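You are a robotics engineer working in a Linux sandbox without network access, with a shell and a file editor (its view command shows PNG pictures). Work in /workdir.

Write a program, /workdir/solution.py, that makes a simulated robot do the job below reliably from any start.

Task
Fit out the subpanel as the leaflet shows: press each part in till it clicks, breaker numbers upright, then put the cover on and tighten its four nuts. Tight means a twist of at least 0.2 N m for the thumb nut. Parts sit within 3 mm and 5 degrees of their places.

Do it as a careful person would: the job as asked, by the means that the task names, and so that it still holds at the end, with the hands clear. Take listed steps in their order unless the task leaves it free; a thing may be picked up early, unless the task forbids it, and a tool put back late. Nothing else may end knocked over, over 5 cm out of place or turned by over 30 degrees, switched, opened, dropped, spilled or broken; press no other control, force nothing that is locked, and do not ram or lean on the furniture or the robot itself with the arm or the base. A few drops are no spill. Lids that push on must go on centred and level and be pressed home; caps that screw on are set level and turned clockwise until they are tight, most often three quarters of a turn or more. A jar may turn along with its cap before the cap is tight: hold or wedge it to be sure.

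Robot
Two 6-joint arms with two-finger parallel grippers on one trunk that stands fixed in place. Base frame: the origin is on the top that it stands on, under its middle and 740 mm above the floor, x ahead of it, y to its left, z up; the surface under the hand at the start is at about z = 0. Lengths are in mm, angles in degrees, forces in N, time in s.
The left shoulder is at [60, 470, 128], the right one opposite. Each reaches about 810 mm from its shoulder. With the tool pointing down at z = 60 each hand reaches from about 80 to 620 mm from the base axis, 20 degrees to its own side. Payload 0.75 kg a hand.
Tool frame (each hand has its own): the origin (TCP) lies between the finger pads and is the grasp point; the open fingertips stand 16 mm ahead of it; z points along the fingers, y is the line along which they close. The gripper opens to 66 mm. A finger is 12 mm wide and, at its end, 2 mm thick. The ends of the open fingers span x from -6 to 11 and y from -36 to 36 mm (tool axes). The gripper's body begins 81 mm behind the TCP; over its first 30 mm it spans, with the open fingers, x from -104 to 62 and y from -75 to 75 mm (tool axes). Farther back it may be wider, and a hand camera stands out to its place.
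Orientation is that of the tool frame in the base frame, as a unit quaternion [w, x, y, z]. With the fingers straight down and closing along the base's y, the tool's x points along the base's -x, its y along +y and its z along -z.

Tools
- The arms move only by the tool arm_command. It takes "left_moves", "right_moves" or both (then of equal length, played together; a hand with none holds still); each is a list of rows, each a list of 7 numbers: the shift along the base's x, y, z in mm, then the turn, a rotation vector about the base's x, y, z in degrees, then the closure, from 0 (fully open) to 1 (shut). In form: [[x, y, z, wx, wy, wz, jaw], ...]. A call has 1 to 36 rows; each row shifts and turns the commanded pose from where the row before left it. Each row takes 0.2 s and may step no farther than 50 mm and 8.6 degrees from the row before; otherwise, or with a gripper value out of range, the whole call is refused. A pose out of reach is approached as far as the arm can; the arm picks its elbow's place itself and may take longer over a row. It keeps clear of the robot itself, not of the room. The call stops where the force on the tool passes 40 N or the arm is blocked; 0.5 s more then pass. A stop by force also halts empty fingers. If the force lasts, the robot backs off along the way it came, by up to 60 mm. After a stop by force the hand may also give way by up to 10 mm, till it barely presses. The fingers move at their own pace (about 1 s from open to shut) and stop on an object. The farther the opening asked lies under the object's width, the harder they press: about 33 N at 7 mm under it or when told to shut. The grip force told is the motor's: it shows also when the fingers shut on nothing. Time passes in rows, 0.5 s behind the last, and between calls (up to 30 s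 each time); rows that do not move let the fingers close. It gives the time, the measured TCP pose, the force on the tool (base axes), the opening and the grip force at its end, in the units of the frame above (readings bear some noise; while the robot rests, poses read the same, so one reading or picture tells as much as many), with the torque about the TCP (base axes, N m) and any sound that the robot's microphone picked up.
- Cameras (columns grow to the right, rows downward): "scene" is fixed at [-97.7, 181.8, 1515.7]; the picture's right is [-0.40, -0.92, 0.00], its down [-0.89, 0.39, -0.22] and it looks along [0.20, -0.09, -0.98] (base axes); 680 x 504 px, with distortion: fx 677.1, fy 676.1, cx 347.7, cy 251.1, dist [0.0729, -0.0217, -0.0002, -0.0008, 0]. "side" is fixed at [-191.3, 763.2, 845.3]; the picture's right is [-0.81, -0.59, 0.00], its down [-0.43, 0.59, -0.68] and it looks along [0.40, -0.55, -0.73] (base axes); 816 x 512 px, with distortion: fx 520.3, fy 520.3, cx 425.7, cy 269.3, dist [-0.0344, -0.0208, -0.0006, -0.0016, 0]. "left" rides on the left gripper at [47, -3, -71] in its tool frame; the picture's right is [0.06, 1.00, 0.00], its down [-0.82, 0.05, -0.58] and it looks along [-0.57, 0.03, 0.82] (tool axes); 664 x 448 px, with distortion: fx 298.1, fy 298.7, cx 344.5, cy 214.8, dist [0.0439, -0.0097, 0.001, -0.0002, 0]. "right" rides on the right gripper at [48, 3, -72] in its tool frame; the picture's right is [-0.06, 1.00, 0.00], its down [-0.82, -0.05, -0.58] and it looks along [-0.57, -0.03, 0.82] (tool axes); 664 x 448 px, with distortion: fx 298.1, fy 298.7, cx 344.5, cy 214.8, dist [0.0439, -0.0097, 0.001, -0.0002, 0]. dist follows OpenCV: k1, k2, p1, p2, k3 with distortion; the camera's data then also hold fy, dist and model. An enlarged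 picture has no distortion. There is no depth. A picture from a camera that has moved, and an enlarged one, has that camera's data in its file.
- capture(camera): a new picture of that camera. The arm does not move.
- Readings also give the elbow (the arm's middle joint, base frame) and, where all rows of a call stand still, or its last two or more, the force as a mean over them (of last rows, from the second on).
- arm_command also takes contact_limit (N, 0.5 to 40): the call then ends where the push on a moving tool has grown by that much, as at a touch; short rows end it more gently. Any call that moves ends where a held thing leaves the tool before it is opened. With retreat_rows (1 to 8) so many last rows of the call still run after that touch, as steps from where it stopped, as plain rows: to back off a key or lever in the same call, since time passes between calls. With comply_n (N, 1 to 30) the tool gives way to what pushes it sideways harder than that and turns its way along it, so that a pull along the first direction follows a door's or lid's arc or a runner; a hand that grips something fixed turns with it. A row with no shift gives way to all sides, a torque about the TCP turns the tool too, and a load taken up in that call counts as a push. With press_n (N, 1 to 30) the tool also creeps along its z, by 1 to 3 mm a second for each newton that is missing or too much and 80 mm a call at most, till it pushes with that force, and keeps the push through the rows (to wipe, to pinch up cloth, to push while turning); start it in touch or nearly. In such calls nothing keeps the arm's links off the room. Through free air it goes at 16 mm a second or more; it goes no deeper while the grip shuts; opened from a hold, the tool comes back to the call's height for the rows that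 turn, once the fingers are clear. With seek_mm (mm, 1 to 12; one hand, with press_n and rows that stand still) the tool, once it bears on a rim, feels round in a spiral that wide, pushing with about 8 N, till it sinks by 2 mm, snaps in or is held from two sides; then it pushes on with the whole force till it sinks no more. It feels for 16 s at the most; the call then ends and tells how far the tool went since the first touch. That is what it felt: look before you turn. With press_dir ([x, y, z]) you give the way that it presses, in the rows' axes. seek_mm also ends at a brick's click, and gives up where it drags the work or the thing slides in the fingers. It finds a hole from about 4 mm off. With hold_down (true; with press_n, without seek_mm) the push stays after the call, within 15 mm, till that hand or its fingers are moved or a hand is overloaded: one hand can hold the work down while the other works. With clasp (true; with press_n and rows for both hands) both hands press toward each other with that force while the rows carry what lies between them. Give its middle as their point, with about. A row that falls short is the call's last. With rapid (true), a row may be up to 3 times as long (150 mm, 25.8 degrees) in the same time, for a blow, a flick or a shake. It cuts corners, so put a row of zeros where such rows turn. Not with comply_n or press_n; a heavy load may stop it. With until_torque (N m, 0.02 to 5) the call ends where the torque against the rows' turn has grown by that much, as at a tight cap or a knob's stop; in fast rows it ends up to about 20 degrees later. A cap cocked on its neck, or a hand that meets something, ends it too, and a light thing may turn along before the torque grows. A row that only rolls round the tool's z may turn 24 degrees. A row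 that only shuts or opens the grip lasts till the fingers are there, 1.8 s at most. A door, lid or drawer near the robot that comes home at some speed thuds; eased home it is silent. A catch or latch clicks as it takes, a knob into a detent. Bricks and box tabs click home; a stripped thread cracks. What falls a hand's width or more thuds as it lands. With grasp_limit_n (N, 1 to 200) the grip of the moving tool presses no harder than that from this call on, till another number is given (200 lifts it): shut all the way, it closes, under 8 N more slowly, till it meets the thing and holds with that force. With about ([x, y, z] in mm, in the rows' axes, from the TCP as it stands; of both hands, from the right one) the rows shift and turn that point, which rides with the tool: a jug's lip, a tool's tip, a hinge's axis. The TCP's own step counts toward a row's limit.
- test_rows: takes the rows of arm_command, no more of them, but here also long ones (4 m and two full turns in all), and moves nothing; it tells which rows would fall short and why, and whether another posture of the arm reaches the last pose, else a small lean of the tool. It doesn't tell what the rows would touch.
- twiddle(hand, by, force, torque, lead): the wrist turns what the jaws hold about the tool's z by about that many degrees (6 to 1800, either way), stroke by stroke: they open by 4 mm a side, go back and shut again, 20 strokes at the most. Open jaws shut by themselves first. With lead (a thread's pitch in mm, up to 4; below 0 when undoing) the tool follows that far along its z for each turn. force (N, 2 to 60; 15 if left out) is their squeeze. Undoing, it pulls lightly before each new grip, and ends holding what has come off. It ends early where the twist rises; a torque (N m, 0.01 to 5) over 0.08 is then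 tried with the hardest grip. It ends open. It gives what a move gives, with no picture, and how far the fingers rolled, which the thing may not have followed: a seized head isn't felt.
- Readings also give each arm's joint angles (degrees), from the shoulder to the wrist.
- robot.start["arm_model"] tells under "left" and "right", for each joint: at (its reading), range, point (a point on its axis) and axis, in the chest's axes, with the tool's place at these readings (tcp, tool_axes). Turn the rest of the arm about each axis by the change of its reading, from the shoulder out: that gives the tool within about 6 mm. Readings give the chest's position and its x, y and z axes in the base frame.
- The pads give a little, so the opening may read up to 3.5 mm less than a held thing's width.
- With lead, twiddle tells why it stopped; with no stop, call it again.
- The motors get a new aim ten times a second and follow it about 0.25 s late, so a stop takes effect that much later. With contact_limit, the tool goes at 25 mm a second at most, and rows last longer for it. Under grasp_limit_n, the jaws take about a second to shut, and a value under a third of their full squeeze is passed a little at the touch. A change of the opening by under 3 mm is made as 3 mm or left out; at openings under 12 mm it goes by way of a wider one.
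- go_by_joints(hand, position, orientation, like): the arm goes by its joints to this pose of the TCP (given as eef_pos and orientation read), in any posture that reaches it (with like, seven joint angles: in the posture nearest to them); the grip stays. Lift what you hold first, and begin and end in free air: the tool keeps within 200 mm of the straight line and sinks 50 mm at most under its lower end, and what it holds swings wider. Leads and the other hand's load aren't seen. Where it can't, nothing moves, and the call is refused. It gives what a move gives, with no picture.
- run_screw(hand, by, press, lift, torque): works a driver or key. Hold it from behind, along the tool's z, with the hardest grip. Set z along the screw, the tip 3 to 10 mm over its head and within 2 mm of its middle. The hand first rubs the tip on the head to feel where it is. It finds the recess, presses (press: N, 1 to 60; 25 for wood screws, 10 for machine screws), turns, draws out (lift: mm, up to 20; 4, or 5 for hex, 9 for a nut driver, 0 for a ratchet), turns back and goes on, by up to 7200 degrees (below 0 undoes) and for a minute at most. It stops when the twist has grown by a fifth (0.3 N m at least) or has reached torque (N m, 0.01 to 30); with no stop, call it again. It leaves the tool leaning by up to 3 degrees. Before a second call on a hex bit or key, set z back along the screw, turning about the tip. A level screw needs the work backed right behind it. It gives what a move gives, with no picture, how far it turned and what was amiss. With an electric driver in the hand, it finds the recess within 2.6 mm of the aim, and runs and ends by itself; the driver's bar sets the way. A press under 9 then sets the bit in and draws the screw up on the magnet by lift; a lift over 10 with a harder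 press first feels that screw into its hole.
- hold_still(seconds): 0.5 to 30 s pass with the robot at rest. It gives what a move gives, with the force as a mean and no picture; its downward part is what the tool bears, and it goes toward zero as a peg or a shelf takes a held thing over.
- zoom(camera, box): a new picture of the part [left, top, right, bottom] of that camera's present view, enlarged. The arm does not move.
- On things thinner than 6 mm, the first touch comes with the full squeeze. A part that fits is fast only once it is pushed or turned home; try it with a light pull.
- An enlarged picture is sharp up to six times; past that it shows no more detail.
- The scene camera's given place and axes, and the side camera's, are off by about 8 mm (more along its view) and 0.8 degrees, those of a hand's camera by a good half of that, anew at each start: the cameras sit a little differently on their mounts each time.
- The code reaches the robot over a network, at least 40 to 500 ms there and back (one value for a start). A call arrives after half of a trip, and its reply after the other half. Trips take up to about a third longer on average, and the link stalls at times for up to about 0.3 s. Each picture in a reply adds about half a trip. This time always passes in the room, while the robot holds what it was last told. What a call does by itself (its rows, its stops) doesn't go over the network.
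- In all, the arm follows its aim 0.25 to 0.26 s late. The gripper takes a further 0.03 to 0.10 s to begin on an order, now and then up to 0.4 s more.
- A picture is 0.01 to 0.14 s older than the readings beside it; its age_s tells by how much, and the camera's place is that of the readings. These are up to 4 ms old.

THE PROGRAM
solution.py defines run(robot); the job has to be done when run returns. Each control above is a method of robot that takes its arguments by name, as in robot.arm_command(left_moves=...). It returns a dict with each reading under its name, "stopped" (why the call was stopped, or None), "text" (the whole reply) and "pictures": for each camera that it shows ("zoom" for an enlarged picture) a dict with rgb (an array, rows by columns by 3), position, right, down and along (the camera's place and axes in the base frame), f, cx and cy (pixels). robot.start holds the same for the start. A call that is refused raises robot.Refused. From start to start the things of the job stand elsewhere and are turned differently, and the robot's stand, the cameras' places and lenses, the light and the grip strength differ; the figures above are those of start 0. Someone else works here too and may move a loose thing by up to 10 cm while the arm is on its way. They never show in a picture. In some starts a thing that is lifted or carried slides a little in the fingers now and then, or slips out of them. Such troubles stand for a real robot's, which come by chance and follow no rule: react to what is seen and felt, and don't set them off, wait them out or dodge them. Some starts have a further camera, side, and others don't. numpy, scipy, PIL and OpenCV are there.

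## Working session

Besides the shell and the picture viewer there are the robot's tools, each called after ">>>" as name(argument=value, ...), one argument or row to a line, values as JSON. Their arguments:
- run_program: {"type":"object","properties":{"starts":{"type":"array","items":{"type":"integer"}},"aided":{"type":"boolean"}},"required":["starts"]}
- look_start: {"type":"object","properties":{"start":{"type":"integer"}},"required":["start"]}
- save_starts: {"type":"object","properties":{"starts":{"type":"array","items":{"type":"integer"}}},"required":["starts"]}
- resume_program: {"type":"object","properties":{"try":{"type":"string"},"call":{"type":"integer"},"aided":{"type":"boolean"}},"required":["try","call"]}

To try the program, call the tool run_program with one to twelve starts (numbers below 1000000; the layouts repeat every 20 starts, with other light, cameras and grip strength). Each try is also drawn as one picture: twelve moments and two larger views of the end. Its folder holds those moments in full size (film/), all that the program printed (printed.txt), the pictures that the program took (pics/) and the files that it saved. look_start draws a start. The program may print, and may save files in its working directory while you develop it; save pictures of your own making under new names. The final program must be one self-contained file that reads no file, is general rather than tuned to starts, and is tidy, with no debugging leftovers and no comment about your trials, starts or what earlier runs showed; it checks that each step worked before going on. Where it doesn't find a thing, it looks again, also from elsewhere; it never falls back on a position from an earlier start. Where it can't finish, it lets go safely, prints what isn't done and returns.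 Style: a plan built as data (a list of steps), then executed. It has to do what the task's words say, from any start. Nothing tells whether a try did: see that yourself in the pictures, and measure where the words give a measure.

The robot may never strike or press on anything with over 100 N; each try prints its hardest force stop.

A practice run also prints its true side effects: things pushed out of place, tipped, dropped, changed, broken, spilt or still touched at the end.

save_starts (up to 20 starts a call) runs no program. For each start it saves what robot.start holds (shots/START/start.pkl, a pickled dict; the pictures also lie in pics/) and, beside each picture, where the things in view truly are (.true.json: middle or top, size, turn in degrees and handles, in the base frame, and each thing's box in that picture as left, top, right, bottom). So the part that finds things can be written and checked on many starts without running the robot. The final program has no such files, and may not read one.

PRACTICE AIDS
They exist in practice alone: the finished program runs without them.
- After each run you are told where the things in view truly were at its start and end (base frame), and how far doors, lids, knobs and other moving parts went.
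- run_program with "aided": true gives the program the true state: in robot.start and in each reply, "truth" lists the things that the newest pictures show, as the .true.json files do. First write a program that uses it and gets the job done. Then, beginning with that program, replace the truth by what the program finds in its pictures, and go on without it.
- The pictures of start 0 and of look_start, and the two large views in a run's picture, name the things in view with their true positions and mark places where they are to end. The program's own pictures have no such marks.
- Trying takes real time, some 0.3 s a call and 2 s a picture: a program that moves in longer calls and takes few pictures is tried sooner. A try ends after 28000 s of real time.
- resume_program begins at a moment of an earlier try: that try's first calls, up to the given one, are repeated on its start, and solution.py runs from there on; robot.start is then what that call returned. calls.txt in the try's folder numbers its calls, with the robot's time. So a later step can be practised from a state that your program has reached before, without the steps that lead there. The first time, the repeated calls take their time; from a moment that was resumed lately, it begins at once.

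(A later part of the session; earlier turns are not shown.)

>>> run_program(
  starts=[1,2,3,4,5,8,12,15],
  aided=true,
)

```text
start 1: the program ran to its end; ended at 790 s after 381 calls; force stops 0; side effects: none; picture: runs/036_start1/film.png
truly, at the start (base frame, mm): panel cover middle [262.0, 230.0, 13.0], turned -113.0 degrees; cable bushing middle [505.0, -328.0, 11.0], turned -85.0 degrees; cable bushing middle [508.0, -384.0, 11.0], turned -105.0 degrees; cable bushing middle [506.0, -480.0, 11.0], turned -95.0 degrees; neutral bar middle [254.0, -615.0, 13.0], turned -35.0 degrees; ground bar middle [346.0, -613.0, 13.0], turned -23.0 degrees; lug cover middle [554.0, -539.0, 12.0], turned -82.0 degrees; lug cover middle [554.0, -597.0, 12.0], turned -119.0 degrees; double breaker middle [360.0, -515.0, 35.0], turned -101.0 degrees; red breaker middle [231.0, -538.0, 35.0], turned -85.0 degrees; blue breaker middle [384.0, -428.0, 35.0], turned -97.0 degrees; yellow breaker middle [195.0, -364.0, 35.0], turned -80.0 degrees; red breaker middle [232.0, -465.0, 35.0], turned -81.0 degrees; red breaker middle [275.0, -416.0, 35.0], turned -91.0 degrees; blue breaker middle [346.0, -366.0, 35.0], turned -87.0 degrees; thumb nut middle [521.0, 18.0, 8.0], turned -65.0 degrees
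truly, at the end (base frame, mm): panel cover middle [339.0, -150.0, 81.0], turned -90.0 degrees; cable bushing middle [505.0, -328.0, 11.0], turned -85.0 degrees; cable bushing middle [508.0, -384.0, 11.0], turned -105.0 degrees; cable bushing middle [506.0, -480.0, 11.0], turned -95.0 degrees; neutral bar middle [254.0, -615.0, 13.0], turned -35.0 degrees; ground bar middle [346.0, -613.0, 13.0], turned -23.0 degrees; lug cover middle [554.0, -539.0, 12.0], turned -82.0 degrees; lug cover middle [554.0, -597.0, 12.0], turned -119.0 degrees; double breaker middle [360.0, -515.0, 35.0], turned -101.0 degrees; red breaker middle [231.0, -538.0, 35.0], turned -85.0 degrees; blue breaker middle [384.0, -428.0, 35.0], turned -97.0 degrees; yellow breaker middle [195.0, -364.0, 35.0], turned -80.0 degrees; red breaker middle [232.0, -465.0, 35.0], turned -81.0 degrees; red breaker middle [275.0, -416.0, 35.0], turned -91.0 degrees; blue breaker middle [346.0, -366.0, 35.0], turned -87.0 degrees; thumb nut middle [521.0, 18.0, 8.0], turned -65.0 degrees
cover: dropped on purpose
thumb nut 1: dropped on purpose
thumb nut 2: dropped on purpose
DONE

start 2: the program ran to its end; ended at 1340 s after 554 calls; force stops 0; side effects: none; picture: runs/036_start2/film.png
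truly, at the start (base frame, mm): panel cover middle [315.0, 423.0, 13.0], turned -99.0 degrees; cable bushing middle [529.0, -115.0, 11.0], turned -126.0 degrees; cable bushing middle [516.0, -184.0, 11.0], turned -110.0 degrees; cable bushing middle [454.0, -179.0, 11.0], turned -58.0 degrees; neutral bar middle [281.0, -434.0, 13.0], turned -25.0 degrees; ground bar middle [362.0, -395.0, 13.0], turned 8.0 degrees; lug cover middle [574.0, -268.0, 12.0], turned -94.0 degrees; lug cover middle [588.0, -331.0, 12.0], turned -118.0 degrees; double breaker middle [376.0, -311.0, 35.0], turned -75.0 degrees; red breaker middle [207.0, -336.0, 35.0], turned -84.0 degrees; blue breaker middle [371.0, -212.0, 35.0], turned -94.0 degrees; yellow breaker middle [169.0, -140.0, 35.0], turned -88.0 degrees; red breaker middle [176.0, -288.0, 35.0], turned -94.0 degrees; red breaker middle [179.0, -201.0, 35.0], turned -111.0 degrees; blue breaker middle [328.0, -164.0, 35.0], turned -96.0 degrees; thumb nut middle [539.0, 234.0, 8.0], turned -110.0 degrees
truly, at the end (base frame, mm): panel cover middle [315.0, 423.0, 13.0], turned -99.0 degrees; cable bushing middle [529.0, -115.0, 11.0], turned -126.0 degrees; cable bushing middle [516.0, -184.0, 11.0], turned -110.0 degrees; cable bushing middle [454.0, -179.0, 11.0], turned -58.0 degrees; neutral bar middle [281.0, -434.0, 13.0], turned -25.0 degrees; ground bar middle [362.0, -395.0, 13.0], turned 8.0 degrees; lug cover middle [574.0, -268.0, 12.0], turned -94.0 degrees; lug cover middle [588.0, -331.0, 12.0], turned -118.0 degrees; double breaker middle [335.0, 129.0, 55.0], turned -90.0 degrees; red breaker middle [207.0, -336.0, 35.0], turned -84.0 degrees; blue breaker middle [335.0, 63.0, 55.0], turned -89.0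 degrees; yellow breaker middle [261.0, -49.0, 32.0], turned 2.0 degrees; red breaker middle [176.0, -288.0, 35.0], turned -94.0 degrees; red breaker middle [335.0, 90.0, 55.0], turned -90.0 degrees; blue breaker middle [456.0, -293.0, 35.0], turned 91.0 degrees; thumb nut middle [539.0, 234.0, 8.0], turned -110.0 degrees
main breaker in slots 1 and 2: dropped on purpose
red breaker in slot 3: dropped on purpose
blue breaker in slot 4: dropped on purpose
blue breaker in slot 4: the fingers missed the blue breaker
yellow breaker in slot 5: dropped on purpose
yellow breaker in slot 5: the fingers can't get at the yellow breaker
yellow breaker in slot 5: the fingers can't get at the yellow breaker
yellow breaker in slot 5: the fingers can't get at the yellow breaker
yellow breaker in slot 5: the fingers can't get at the yellow breaker
GAVE UP yellow breaker in slot 5
DONE

start 3: the program ran to its end; ended at 809 s after 386 calls; force stops 0; side effects: none; picture: runs/036_start3/film.png
truly, at the start (base frame, mm): panel cover middle [326.0, 487.0, 13.0], turned -96.0 degrees; cable bushing middle [533.0, -53.0, 11.0], turned -86.0 degrees; cable bushing middle [523.0, -178.0, 11.0], turned -107.0 degrees; cable bushing middle [465.0, -191.0, 11.0], turned -81.0 degrees; neutral bar middle [349.0, -390.0, 13.0], turned -35.0 degrees; ground bar middle [278.0, -312.0, 13.0], turned 8.0 degrees; lug cover middle [593.0, -239.0, 12.0], turned -59.0 degrees; lug cover middle [561.0, -293.0, 12.0], turned -111.0 degrees; double breaker middle [379.0, -252.0, 35.0], turned -104.0 degrees; red breaker middle [129.0, -241.0, 35.0], turned -96.0 degrees; blue breaker middle [385.0, -173.0, 35.0], turned -84.0 degrees; yellow breaker middle [136.0, 0.0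, 35.0], turned -88.0 degrees; red breaker middle [271.0, -91.0, 35.0], turned -91.0 degrees; red breaker middle [261.0, -176.0, 35.0], turned -75.0 degrees; blue breaker middle [377.0, -113.0, 35.0], turned -86.0 degrees; thumb nut middle [542.0, 311.0, 8.0], turned -90.0 degrees
truly, at the end (base frame, mm): panel cover middle [340.0, 100.0, 81.0], turned -90.0 degrees; cable bushing middle [533.0, -53.0, 11.0], turned -86.0 degrees; cable bushing middle [523.0, -178.0, 11.0], turned -107.0 degrees; cable bushing middle [465.0, -191.0, 11.0], turned -81.0 degrees; neutral bar middle [349.0, -390.0, 13.0], turned -35.0 degrees; ground bar middle [278.0, -312.0, 13.0], turned 8.0 degrees; lug cover middle [593.0, -239.0, 12.0], turned -59.0 degrees; lug cover middle [561.0, -293.0, 12.0], turned -111.0 degrees; double breaker middle [379.0, -252.0, 35.0], turned -104.0 degrees; red breaker middle [129.0, -241.0, 35.0], turned -96.0 degrees; blue breaker middle [385.0, -173.0, 35.0], turned -84.0 degrees; yellow breaker middle [136.0, 0.0, 35.0], turned -88.0 degrees; red breaker middle [271.0, -91.0, 35.0], turned -91.0 degrees; red breaker middle [261.0, -176.0, 35.0], turned -75.0 degrees; blue breaker middle [377.0, -113.0, 35.0], turned -86.0 degrees; thumb nut middle [444.0, -34.0, 78.0], turned 123.0 degrees
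cover: dropped on purpose
thumb nut 1: dropped on purpose
thumb nut 2: dropped on purpose
DONE

start 4: the program ran to its end; ended at 1149 s after 500 calls; force stops 0; side effects: none; picture: runs/036_start4/film.png
truly, at the start (base frame, mm): panel cover middle [283.0, 459.0, 13.0], turned -92.0 degrees; cable bushing middle [411.0, -95.0, 11.0], turned -90.0 degrees; cable bushing middle [344.0, -210.0, 11.0], turned -91.0 degrees; cable bushing middle [408.0, -149.0, 11.0], turned -71.0 degrees; neutral bar middle [190.0, -320.0, 13.0], turned 19.0 degrees; ground bar middle [274.0, -382.0, 13.0], turned 10.0 degrees; lug cover middle [433.0, -309.0, 12.0], turned -68.0 degrees; lug cover middle [483.0, -354.0, 12.0], turned -78.0 degrees; double breaker middle [312.0, -275.0, 35.0], turned -88.0 degrees; red breaker middle [112.0, -163.0, 35.0], turned -62.0 degrees; blue breaker middle [325.0, -157.0, 35.0], turned -100.0 degrees; yellow breaker middle [213.0, -117.0, 35.0], turned -94.0 degrees; red breaker middle [203.0, -265.0, 35.0], turned -92.0 degrees; red breaker middle [214.0, -211.0, 35.0], turned -82.0 degrees; blue breaker middle [310.0, -101.0, 35.0], turned -80.0 degrees; thumb nut middle [526.0, 320.0, 8.0], turned -58.0 degrees
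truly, at the end (base frame, mm): panel cover middle [283.0, 459.0, 13.0], turned -92.0 degrees; cable bushing middle [411.0, -95.0, 11.0], turned -90.0 degrees; cable bushing middle [344.0, -210.0, 11.0], turned -91.0 degrees; cable bushing middle [408.0, -149.0, 11.0], turned -71.0 degrees; neutral bar middle [190.0, -320.0, 13.0], turned 19.0 degrees; ground bar middle [274.0, -382.0, 13.0], turned 10.0 degrees; lug cover middle [433.0, -309.0, 12.0], turned -68.0 degrees; lug cover middle [483.0, -354.0, 12.0], turned -78.0 degrees; double breaker middle [285.0, 179.0, 55.0], turned -89.0 degrees; red breaker middle [285.0, 140.0, 55.0], turned -90.0 degrees; blue breaker middle [285.0, 113.0, 55.0], turned -90.0 degrees; yellow breaker middle [285.0, 87.0, 55.0], turned -90.0 degrees; red breaker middle [203.0, -265.0, 35.0], turned -92.0 degrees; red breaker middle [214.0, -211.0, 35.0], turned -82.0 degrees; blue breaker middle [310.0, -101.0, 35.0], turned -80.0 degrees; thumb nut middle [526.0, 320.0, 8.0], turned -58.0 degrees
main breaker in slots 1 and 2: the fingers missed the double breaker
main breaker in slots 1 and 2: dropped on purpose
red breaker in slot 3: dropped on purpose
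blue breaker in slot 4: dropped on purpose
yellow breaker in slot 5: dropped on purpose
DONE

start 5: the program ran to its end; ended at 865 s after 385 calls; force stops 0; side effects: none; picture: runs/036_start5/film.png
truly, at the start (base frame, mm): panel cover middle [304.0, 477.0, 13.0], turned -85.0 degrees; cable bushing middle [467.0, -95.0, 11.0], turned -76.0 degrees; cable bushing middle [474.0, -149.0, 11.0], turned -74.0 degrees; cable bushing middle [480.0, -242.0, 11.0], turned -108.0 degrees; neutral bar middle [187.0, -340.0, 13.0], turned 29.0 degrees; ground bar middle [292.0, -381.0, 13.0], turned -18.0 degrees; lug cover middle [402.0, -326.0, 12.0], turned -72.0 degrees; lug cover middle [542.0, -332.0, 12.0], turned -120.0 degrees; double breaker middle [368.0, -254.0, 35.0], turned -98.0 degrees; red breaker middle [230.0, -278.0, 35.0], turned -88.0 degrees; blue breaker middle [369.0, -162.0, 35.0], turned -75.0 degrees; yellow breaker middle [146.0, -20.0, 35.0], turned -100.0 degrees; red breaker middle [270.0, -221.0, 35.0], turned -86.0 degrees; red breaker middle [205.0, -82.0, 35.0], turned -110.0 degrees; blue breaker middle [334.0, -99.0, 35.0], turned -89.0 degrees; thumb nut middle [546.0, 315.0, 8.0], turned -70.0 degrees
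truly, at the end (base frame, mm): panel cover middle [339.0, 101.0, 81.0], turned -90.0 degrees; cable bushing middle [467.0, -95.0, 11.0], turned -76.0 degrees; cable bushing middle [474.0, -149.0, 11.0], turned -74.0 degrees; cable bushing middle [480.0, -242.0, 11.0], turned -108.0 degrees; neutral bar middle [187.0, -340.0, 13.0], turned 29.0 degrees; ground bar middle [292.0, -381.0, 13.0], turned -18.0 degrees; lug cover middle [402.0, -326.0, 12.0], turned -72.0 degrees; lug cover middle [542.0, -332.0, 12.0], turned -120.0 degrees; double breaker middle [368.0, -254.0, 35.0], turned -98.0 degrees; red breaker middle [230.0, -278.0, 35.0], turned -88.0 degrees; blue breaker middle [369.0, -162.0, 35.0], turned -75.0 degrees; yellow breaker middle [146.0, -20.0, 35.0], turned -100.0 degrees; red breaker middle [270.0, -221.0, 35.0], turned -86.0 degrees; red breaker middle [205.0, -82.0, 35.0], turned -110.0 degrees; blue breaker middle [334.0, -99.0, 35.0], turned -89.0 degrees; thumb nut middle [317.0, 455.0, 8.0], turned 1.0 degrees
cover: dropped on purpose
thumb nut 1: dropped on purpose
thumb nut 2: dropped on purpose
DONE

start 8: the program ran to its end; ended at 1397 s after 564 calls; force stops 0; side effects: none; picture: runs/036_start8/film.png
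truly, at the start (base frame, mm): panel cover middle [306.0, 429.0, 13.0], turned -95.0 degrees; cable bushing middle [469.0, -164.0, 11.0], turned -91.0 degrees; cable bushing middle [474.0, -214.0, 11.0], turned -96.0 degrees; cable bushing middle [501.0, -270.0, 11.0], turned -104.0 degrees; neutral bar middle [342.0, -428.0, 13.0], turned -7.0 degrees; ground bar middle [276.0, -387.0, 13.0], turned 5.0 degrees; lug cover middle [453.0, -351.0, 12.0], turned -115.0 degrees; lug cover middle [439.0, -414.0, 12.0], turned -57.0 degrees; double breaker middle [380.0, -333.0, 35.0], turned -87.0 degrees; red breaker middle [159.0, -259.0, 35.0], turned -116.0 degrees; blue breaker middle [362.0, -226.0, 35.0], turned -62.0 degrees; yellow breaker middle [256.0, -157.0, 35.0], turned -83.0 degrees; red breaker middle [259.0, -295.0, 35.0], turned -103.0 degrees; red breaker middle [256.0, -235.0, 35.0], turned -90.0 degrees; blue breaker middle [362.0, -144.0, 35.0], turned -87.0 degrees; thumb nut middle [535.0, 274.0, 8.0], turned -71.0 degrees
truly, at the end (base frame, mm): panel cover middle [306.0, 429.0, 13.0], turned -95.0 degrees; cable bushing middle [469.0, -164.0, 11.0], turned -91.0 degrees; cable bushing middle [474.0, -214.0, 11.0], turned -96.0 degrees; cable bushing middle [501.0, -270.0, 11.0], turned -104.0 degrees; neutral bar middle [342.0, -428.0, 13.0], turned -7.0 degrees; ground bar middle [276.0, -387.0, 13.0], turned 5.0 degrees; lug cover middle [453.0, -351.0, 12.0], turned -115.0 degrees; lug cover middle [439.0, -414.0, 12.0], turned -57.0 degrees; double breaker middle [335.0, 129.0, 55.0], turned -90.0 degrees; red breaker middle [379.0, -323.0, 35.0], turned 150.0 degrees; blue breaker middle [335.0, 63.0, 55.0], turned -89.0 degrees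; yellow breaker middle [335.0, 37.0, 55.0], turned -90.0 degrees; red breaker middle [335.0, 90.0, 55.0], turned -90.0 degrees; red breaker middle [256.0, -235.0, 35.0], turned -90.0 degrees; blue breaker middle [362.0, -144.0, 35.0], turned -87.0 degrees; thumb nut middle [535.0, 274.0, 8.0], turned -71.0 degrees
main breaker in slots 1 and 2: dropped on purpose
red breaker in slot 3: dropped on purpose
red breaker in slot 3: the fingers missed the red breaker
blue breaker in slot 4: dropped on purpose
blue breaker in slot 4: the fingers missed the blue breaker
blue breaker in slot 4: the fingers missed the blue breaker
blue breaker in slot 4: the left hand lost what it held
yellow breaker in slot 5: dropped on purpose
DONE

start 12: the program ran to its end; ended at 1517 s after 541 calls; force stops 0; side effects: none; picture: runs/036_start12/film.png
truly, at the start (base frame, mm): panel cover middle [319.0, 413.0, 13.0], turned -77.0 degrees; cable bushing middle [541.0, -161.0, 11.0], turned -115.0 degrees; cable bushing middle [463.0, -161.0, 11.0], turned -81.0 degrees; cable bushing middle [557.0, -224.0, 11.0], turned -85.0 degrees; neutral bar middle [226.0, -303.0, 13.0], turned 7.0 degrees; ground bar middle [265.0, -389.0, 13.0], turned 18.0 degrees; lug cover middle [512.0, -290.0, 12.0], turned -75.0 degrees; lug cover middle [457.0, -287.0, 12.0], turned -67.0 degrees; double breaker middle [366.0, -281.0, 35.0], turned -92.0 degrees; red breaker middle [136.0, -309.0, 35.0], turned -55.0 degrees; blue breaker middle [376.0, -213.0, 35.0], turned -101.0 degrees; yellow breaker middle [227.0, -149.0, 35.0], turned -95.0 degrees; red breaker middle [123.0, -145.0, 35.0], turned -100.0 degrees; red breaker middle [269.0, -247.0, 35.0], turned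 -100.0 degrees; blue breaker middle [355.0, -152.0, 35.0], turned -83.0 degrees; thumb nut middle [502.0, 224.0, 8.0], turned -96.0 degrees
truly, at the end (base frame, mm): panel cover middle [319.0, 413.0, 13.0], turned -77.0 degrees; cable bushing middle [541.0, -161.0, 11.0], turned -115.0 degrees; cable bushing middle [463.0, -161.0, 11.0], turned -81.0 degrees; cable bushing middle [557.0, -224.0, 11.0], turned -85.0 degrees; neutral bar middle [226.0, -303.0, 13.0], turned 7.0 degrees; ground bar middle [265.0, -389.0, 13.0], turned 18.0 degrees; lug cover middle [512.0, -290.0, 12.0], turned -75.0 degrees; lug cover middle [457.0, -287.0, 12.0], turned -67.0 degrees; double breaker middle [335.0, 129.0, 55.0], turned -90.0 degrees; red breaker middle [136.0, -309.0, 35.0], turned -55.0 degrees; blue breaker middle [335.0, 63.0, 55.0], turned -89.0 degrees; yellow breaker middle [335.0, 37.0, 55.0], turned -90.0 degrees; red breaker middle [335.0, 90.0, 55.0], turned -90.0 degrees; red breaker middle [268.0, -250.0, 35.0], turned -95.0 degrees; blue breaker middle [355.0, -152.0, 35.0], turned -83.0 degrees; thumb nut middle [502.0, 224.0, 8.0], turned -96.0 degrees
main breaker in slots 1 and 2: dropped on purpose
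red breaker in slot 3: dropped on purpose
red breaker in slot 3: the fingers missed the red breaker
red breaker in slot 3: the fingers missed the red breaker
blue breaker in slot 4: dropped on purpose
yellow breaker in slot 5: dropped on purpose
DONE

start 15: the program ran to its end; ended at 992 s after 475 calls; force stops 0; side effects: none; picture: runs/036_start15/film.png
truly, at the start (base frame, mm): panel cover middle [280.0, 375.0, 13.0], turned -90.0 degrees; cable bushing middle [479.0, -164.0, 11.0], turned -69.0 degrees; cable bushing middle [540.0, -166.0, 11.0], turned -93.0 degrees; cable bushing middle [481.0, -294.0, 11.0], turned -56.0 degrees; neutral bar middle [246.0, -373.0, 13.0], turned -10.0 degrees; ground bar middle [329.0, -415.0, 13.0], turned 22.0 degrees; lug cover middle [556.0, -311.0, 12.0], turned -78.0 degrees; lug cover middle [539.0, -380.0, 12.0], turned -85.0 degrees; double breaker middle [361.0, -298.0, 35.0], turned -89.0 degrees; red breaker middle [153.0, -329.0, 35.0], turned -101.0 degrees; blue breaker middle [378.0, -229.0, 35.0], turned -81.0 degrees; yellow breaker middle [165.0, -132.0, 35.0], turned -84.0 degrees; red breaker middle [271.0, -166.0, 35.0], turned -87.0 degrees; red breaker middle [165.0, -215.0, 35.0], turned -59.0 degrees; blue breaker middle [379.0, -175.0, 35.0], turned -91.0 degrees; thumb nut middle [509.0, 162.0, 8.0], turned -67.0 degrees
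truly, at the end (base frame, mm): panel cover middle [339.0, 51.0, 81.0], turned -90.0 degrees; cable bushing middle [479.0, -164.0, 11.0], turned -69.0 degrees; cable bushing middle [540.0, -166.0, 11.0], turned -93.0 degrees; cable bushing middle [481.0, -294.0, 11.0], turned -56.0 degrees; neutral bar middle [246.0, -373.0, 13.0], turned -10.0 degrees; ground bar middle [329.0, -415.0, 13.0], turned 22.0 degrees; lug cover middle [556.0, -311.0, 12.0], turned -78.0 degrees; lug cover middle [539.0, -380.0, 12.0], turned -85.0 degrees; double breaker middle [361.0, -298.0, 35.0], turned -89.0 degrees; red breaker middle [153.0, -329.0, 35.0], turned -101.0 degrees; blue breaker middle [378.0, -229.0, 35.0], turned -81.0 degrees; yellow breaker middle [165.0, -132.0, 35.0], turned -84.0 degrees; red breaker middle [271.0, -166.0, 35.0], turned -87.0 degrees; red breaker middle [165.0, -215.0, 35.0], turned -59.0 degrees; blue breaker middle [379.0, -175.0, 35.0], turned -91.0 degrees; thumb nut middle [509.0, 162.0, 8.0], turned -67.0 degrees
cover: dropped on purpose
thumb nut 1: dropped on purpose
thumb nut 2: dropped on purpose
DONE
```

```bash
cd /workdir; for s in 2 4 8 12; do echo "=== $s"; grep -B9 "FAILED.*\(missed\|lost what\)" runs/036_start$s/log.txt | grep -v "reset\|found\|lead\|lost \[" | sed 's/np.float64//g; s/array//g' | cut -c1-230; done
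```

```text
=== 2
#330 hold blue breaker 0.83 4.9 [ 0.1   1.84  0.49 -0.45  0.66 -3.68]
#332 put [ 482.03 -324.67   11.08  -80.76  -46.71   46.82] -1.53 [1.3 1.  6.9]
#341 GRADE blue breaker True at [ 452. -306.   10.] tilt 90 yaw -119 | truth (4.7, 90, 168.0) ev [2.25 2.2  0.93] cpu 17
#341 righting blue breaker right [((9.2), 1, 44, 12, ([ 431., -294.,   22.]), ([ 0.44, -0.22, -0.87])), ((0.6), 0, 44, 12, ([ 452., -302.,   62.]), ([-0.  , -0.74, -0.67]))]
#344 spot blue breaker 0.68 0.95 [ 2.63 -0.95 -0.41 -0.01  0.3   0.12]
#346 settle right [ 0.95 -0.68  0.56 -0.13 -0.04 -0.12]
#347 gripped blue breaker 56.7 [-10.25   2.66 -11.3   -0.6   -1.16  -0.03]
#347 FAILED blue breaker in slot 4 the fingers missed the blue breaker
=== 4
#53 stock neutral bar [(0.69, [194.9, -317.3, 109.4])]
#53 stock thumb nut [(0.8, [527.4, 323.0, 1.1]), (0.76, [488.0, 452.9, 8.6]), (0.74, [506.2, 404.4, 3.8]), (0.72, [528.4, 521.3, 4.7])]
#53 checkpoint main breaker in slots 1 and 2
#53 route double breaker right False tilt 0.26 1.1 0.48 [ 316.15 -272.71    2.36] [116. -20.  90.]
#56 spot double breaker 0.74 0.97 [ 0.32  0.22 -1.41 -0.06  0.04  0.22]
#57 settle right [ 0.59 -0.25  0.68  0.1  -0.02 -0.03]
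#58 settle right [-0.49  0.16 -1.28 -0.02 -0.01 -0.06]
#59 gripped double breaker 0.0 [-1.09  0.21  0.12  0.06  0.09 -0.05]
#59 FAILED main breaker in slots 1 and 2 the fingers missed the double breaker
=== 8
#162 GRADE yellow breaker True at [ 267. -156.   34.] tilt 0 yaw 6 | truth (3.0, 0, -84.0) ev [ 2.13  1.6  -0.15] cpu 17
#162 righting red breaker left [((13.2), 2, 25.2, 12, ([ 48., -80.,  39.]), ([-0.71, -0.25, -0.65])), ((0.0), 2, 25.2, 12, ([140.,  -3.,  52.]), ([ 0.  ,  0.34, -0.94]))]
#166 spot red breaker 0.7 0.95 [-1.58 -1.67  0.12  0.31  0.02 -3.87]
#168 settle left [ 1.28 -2.75  3.75 -0.55 -0.   -0.07]
#169 settle left [ 0.45 -0.48  2.64 -0.32  0.13 -0.16]
#170 settle left [-1.12 -0.5   0.82 -0.49 -0.11 -0.06]
#171 gripped red breaker 0.0 [-1.96  1.91 -0.64 -0.09  0.37 -0.53]
#171 FAILED red breaker in slot 3 the fingers missed the red breaker
--
#279 hold blue breaker 0.86 5.67 [-0.84  2.82  0.57  0.2  -0.5   3.81]
#281 put [173.72 171.76  11.27 -69.09 -69.41  69.42] -1.37 [-0.2 -0.9  7.6]
#290 GRADE blue breaker True at [140. 170.  12.] tilt 91 yaw 90 | truth (4.3, 90, -162.0) ev [2.41 2.49 0.95] cpu 19
#290 righting blue breaker left [((3.6), 1, 44, 12, ([109., 170.,  17.]), ([ 0.66,  0.02, -0.75])), ((2.5), 0, 44, 12, ([122., 196.,  66.]), ([ 0.77,  0.  , -0.64]))]
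#293 spot blue breaker 0.94 0.96 [ 2.67 -0.11 -0.2  -0.03  0.18 -0.22]
#295 settle left [ 0.04  0.22 -0.06  0.03 -0.   -0.25]
#296 gripped blue breaker 57.0 [ 11.21   2.31 -11.01  -0.74   1.54   0.01]
#296 FAILED blue breaker in slot 4 the fingers missed the blue breaker
--
#321 GRADE blue breaker True at [142. 169.  11.] tilt 90 yaw 90 | truth (4.9, 90, -161.0) ev [2.51 2.3  0.76] cpu 17
#321 righting blue breaker left [((4.3), 1, 44, 12, ([116., 169.,  22.]), ([ 0.64, -0.  , -0.77])), ((1.2), 0, 44, 12, ([117., 196.,  60.]), ([ 0.77, -0.  , -0.64]))]
#324 spot blue breaker 0.88 0.88 [ 3.47 -0.14  0.4   0.05  0.09 -0.11]
#326 settle left [ 0.3   0.36 -0.1   0.27 -0.05 -0.15]
#327 gripped blue breaker 57.0 [-12.67  -3.17 -11.17   0.95  -1.53  -0.1 ]
#327 FAILED blue breaker in slot 4 the fingers missed the blue breaker
--
#372 GRADE blue breaker True at [139. 123.  12.] tilt 88 yaw 90 | truth (4.1, 90, -162.0) ev [2.51 2.39 0.92] cpu 17
#372 righting blue breaker left [((11.0), 1, 44, 12, ([108., 123.,  19.]), ([ 0.61, -0.01, -0.79])), ((2.5), 0, 44, 12, ([122., 196.,  66.]), ([ 0.77,  0.  , -0.64]))]
#375 spot blue breaker 0.86 0.98 [ 1.58 -0.71  0.34  0.   -0.39 -0.76]
#377 settle left [ 0.4  -0.09  0.84  0.02  0.02  0.01]
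#378 settle left [-0.21 -0.   -0.97 -0.06  0.02 -0.09]
#379 gripped blue breaker 43.4 [ 0.14 -0.17 -0.35 -0.04 -0.12  0.04]
#380 standing 0.76 [ 0.77  0.03  0.96 -0.01 -0.56  0.02] [ 0.33 -1.41 -0.33 -1.68 -0.22 -0.86]
#381 >> arm_command stopped in row 6 (left hand): the held thing left the tool; the commanded pose is now the measured one ['stopped in row 6 (left hand): the held thing left the tool; the commanded pose is now the measured one']
#381 FAILED blue breaker in slot 4 the left hand lost what it held
=== 12
#193 hold red breaker 0.84 0.33 [ 0.03 -0.24  0.07 -0.24 -0.14  0.12]
#195 put [175.41 172.73  11.29  69.26 -69.42 -69.41] -1.37 [-0.4 -0.1 -0.5]
#204 GRADE red breaker True at [142. 176.  11.] tilt 90 yaw -90 | truth (4.7, 90, -19.0) ev [2.24 2.19 0.76] cpu 18
#204 righting red breaker left [((4.0), 1, 44, 12, ([111., 176.,  17.]), ([ 0.64,  0.01, -0.77])), ((2.3), 0, 44, 12, ([134., 196.,  66.]), ([ 0.77,  0.  , -0.64]))]
#207 spot red breaker 0.71 0.97 [ 2.33 -0.48 -0.46 -0.04  0.07  0.46]
#209 settle left [-1.29 -0.34 -1.19  0.53 -0.26 -0.41]
#210 gripped red breaker 54.9 [ 10.44   3.19 -11.15  -1.03   1.3   -1.38]
#210 FAILED red breaker in slot 3 the fingers missed the red breaker
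--
#234 GRADE red breaker True at [143. 174.  11.] tilt 90 yaw -90 | truth (4.5, 90, -19.0) ev [2.22 2.14 0.91] cpu 17
#234 righting red breaker left [((4.9), 1, 44, 12, ([117., 174.,  22.]), ([ 0.64,  0.  , -0.77])), ((0.6), 0, 44, 12, ([151.,  52.,  60.]), ([-0.77, -0.  , -0.64]))]
#237 spot red breaker 0.79 0.94 [ 4.28 -0.67 -0.67 -0.22  0.33  0.44]
#239 settle left [-0.93  0.51 -0.44  0.34 -0.09 -0.07]
#240 gripped red breaker 57.2 [ -8.3   -2.53 -12.73   1.17  -1.46   0.4 ]
#240 FAILED red breaker in slot 3 the fingers missed the red breaker
```

```bash
cd /workdir; ls; wc -l src/*.py
```

```text
dev
feats
feats2
feats3
log.txt
pics
runs
shots
solution.py
src
src_025
src_029
src_031
src_033
start0
    15 src/a0_head.py
   399 src/a_geo.py
   113 src/b_models.py
     5 src/build.py
   312 src/c_find.py
   371 src/d_arm.py
   217 src/e_ways.py
   633 src/f_job.py
    49 src/z_plan.py
  2114 total
```

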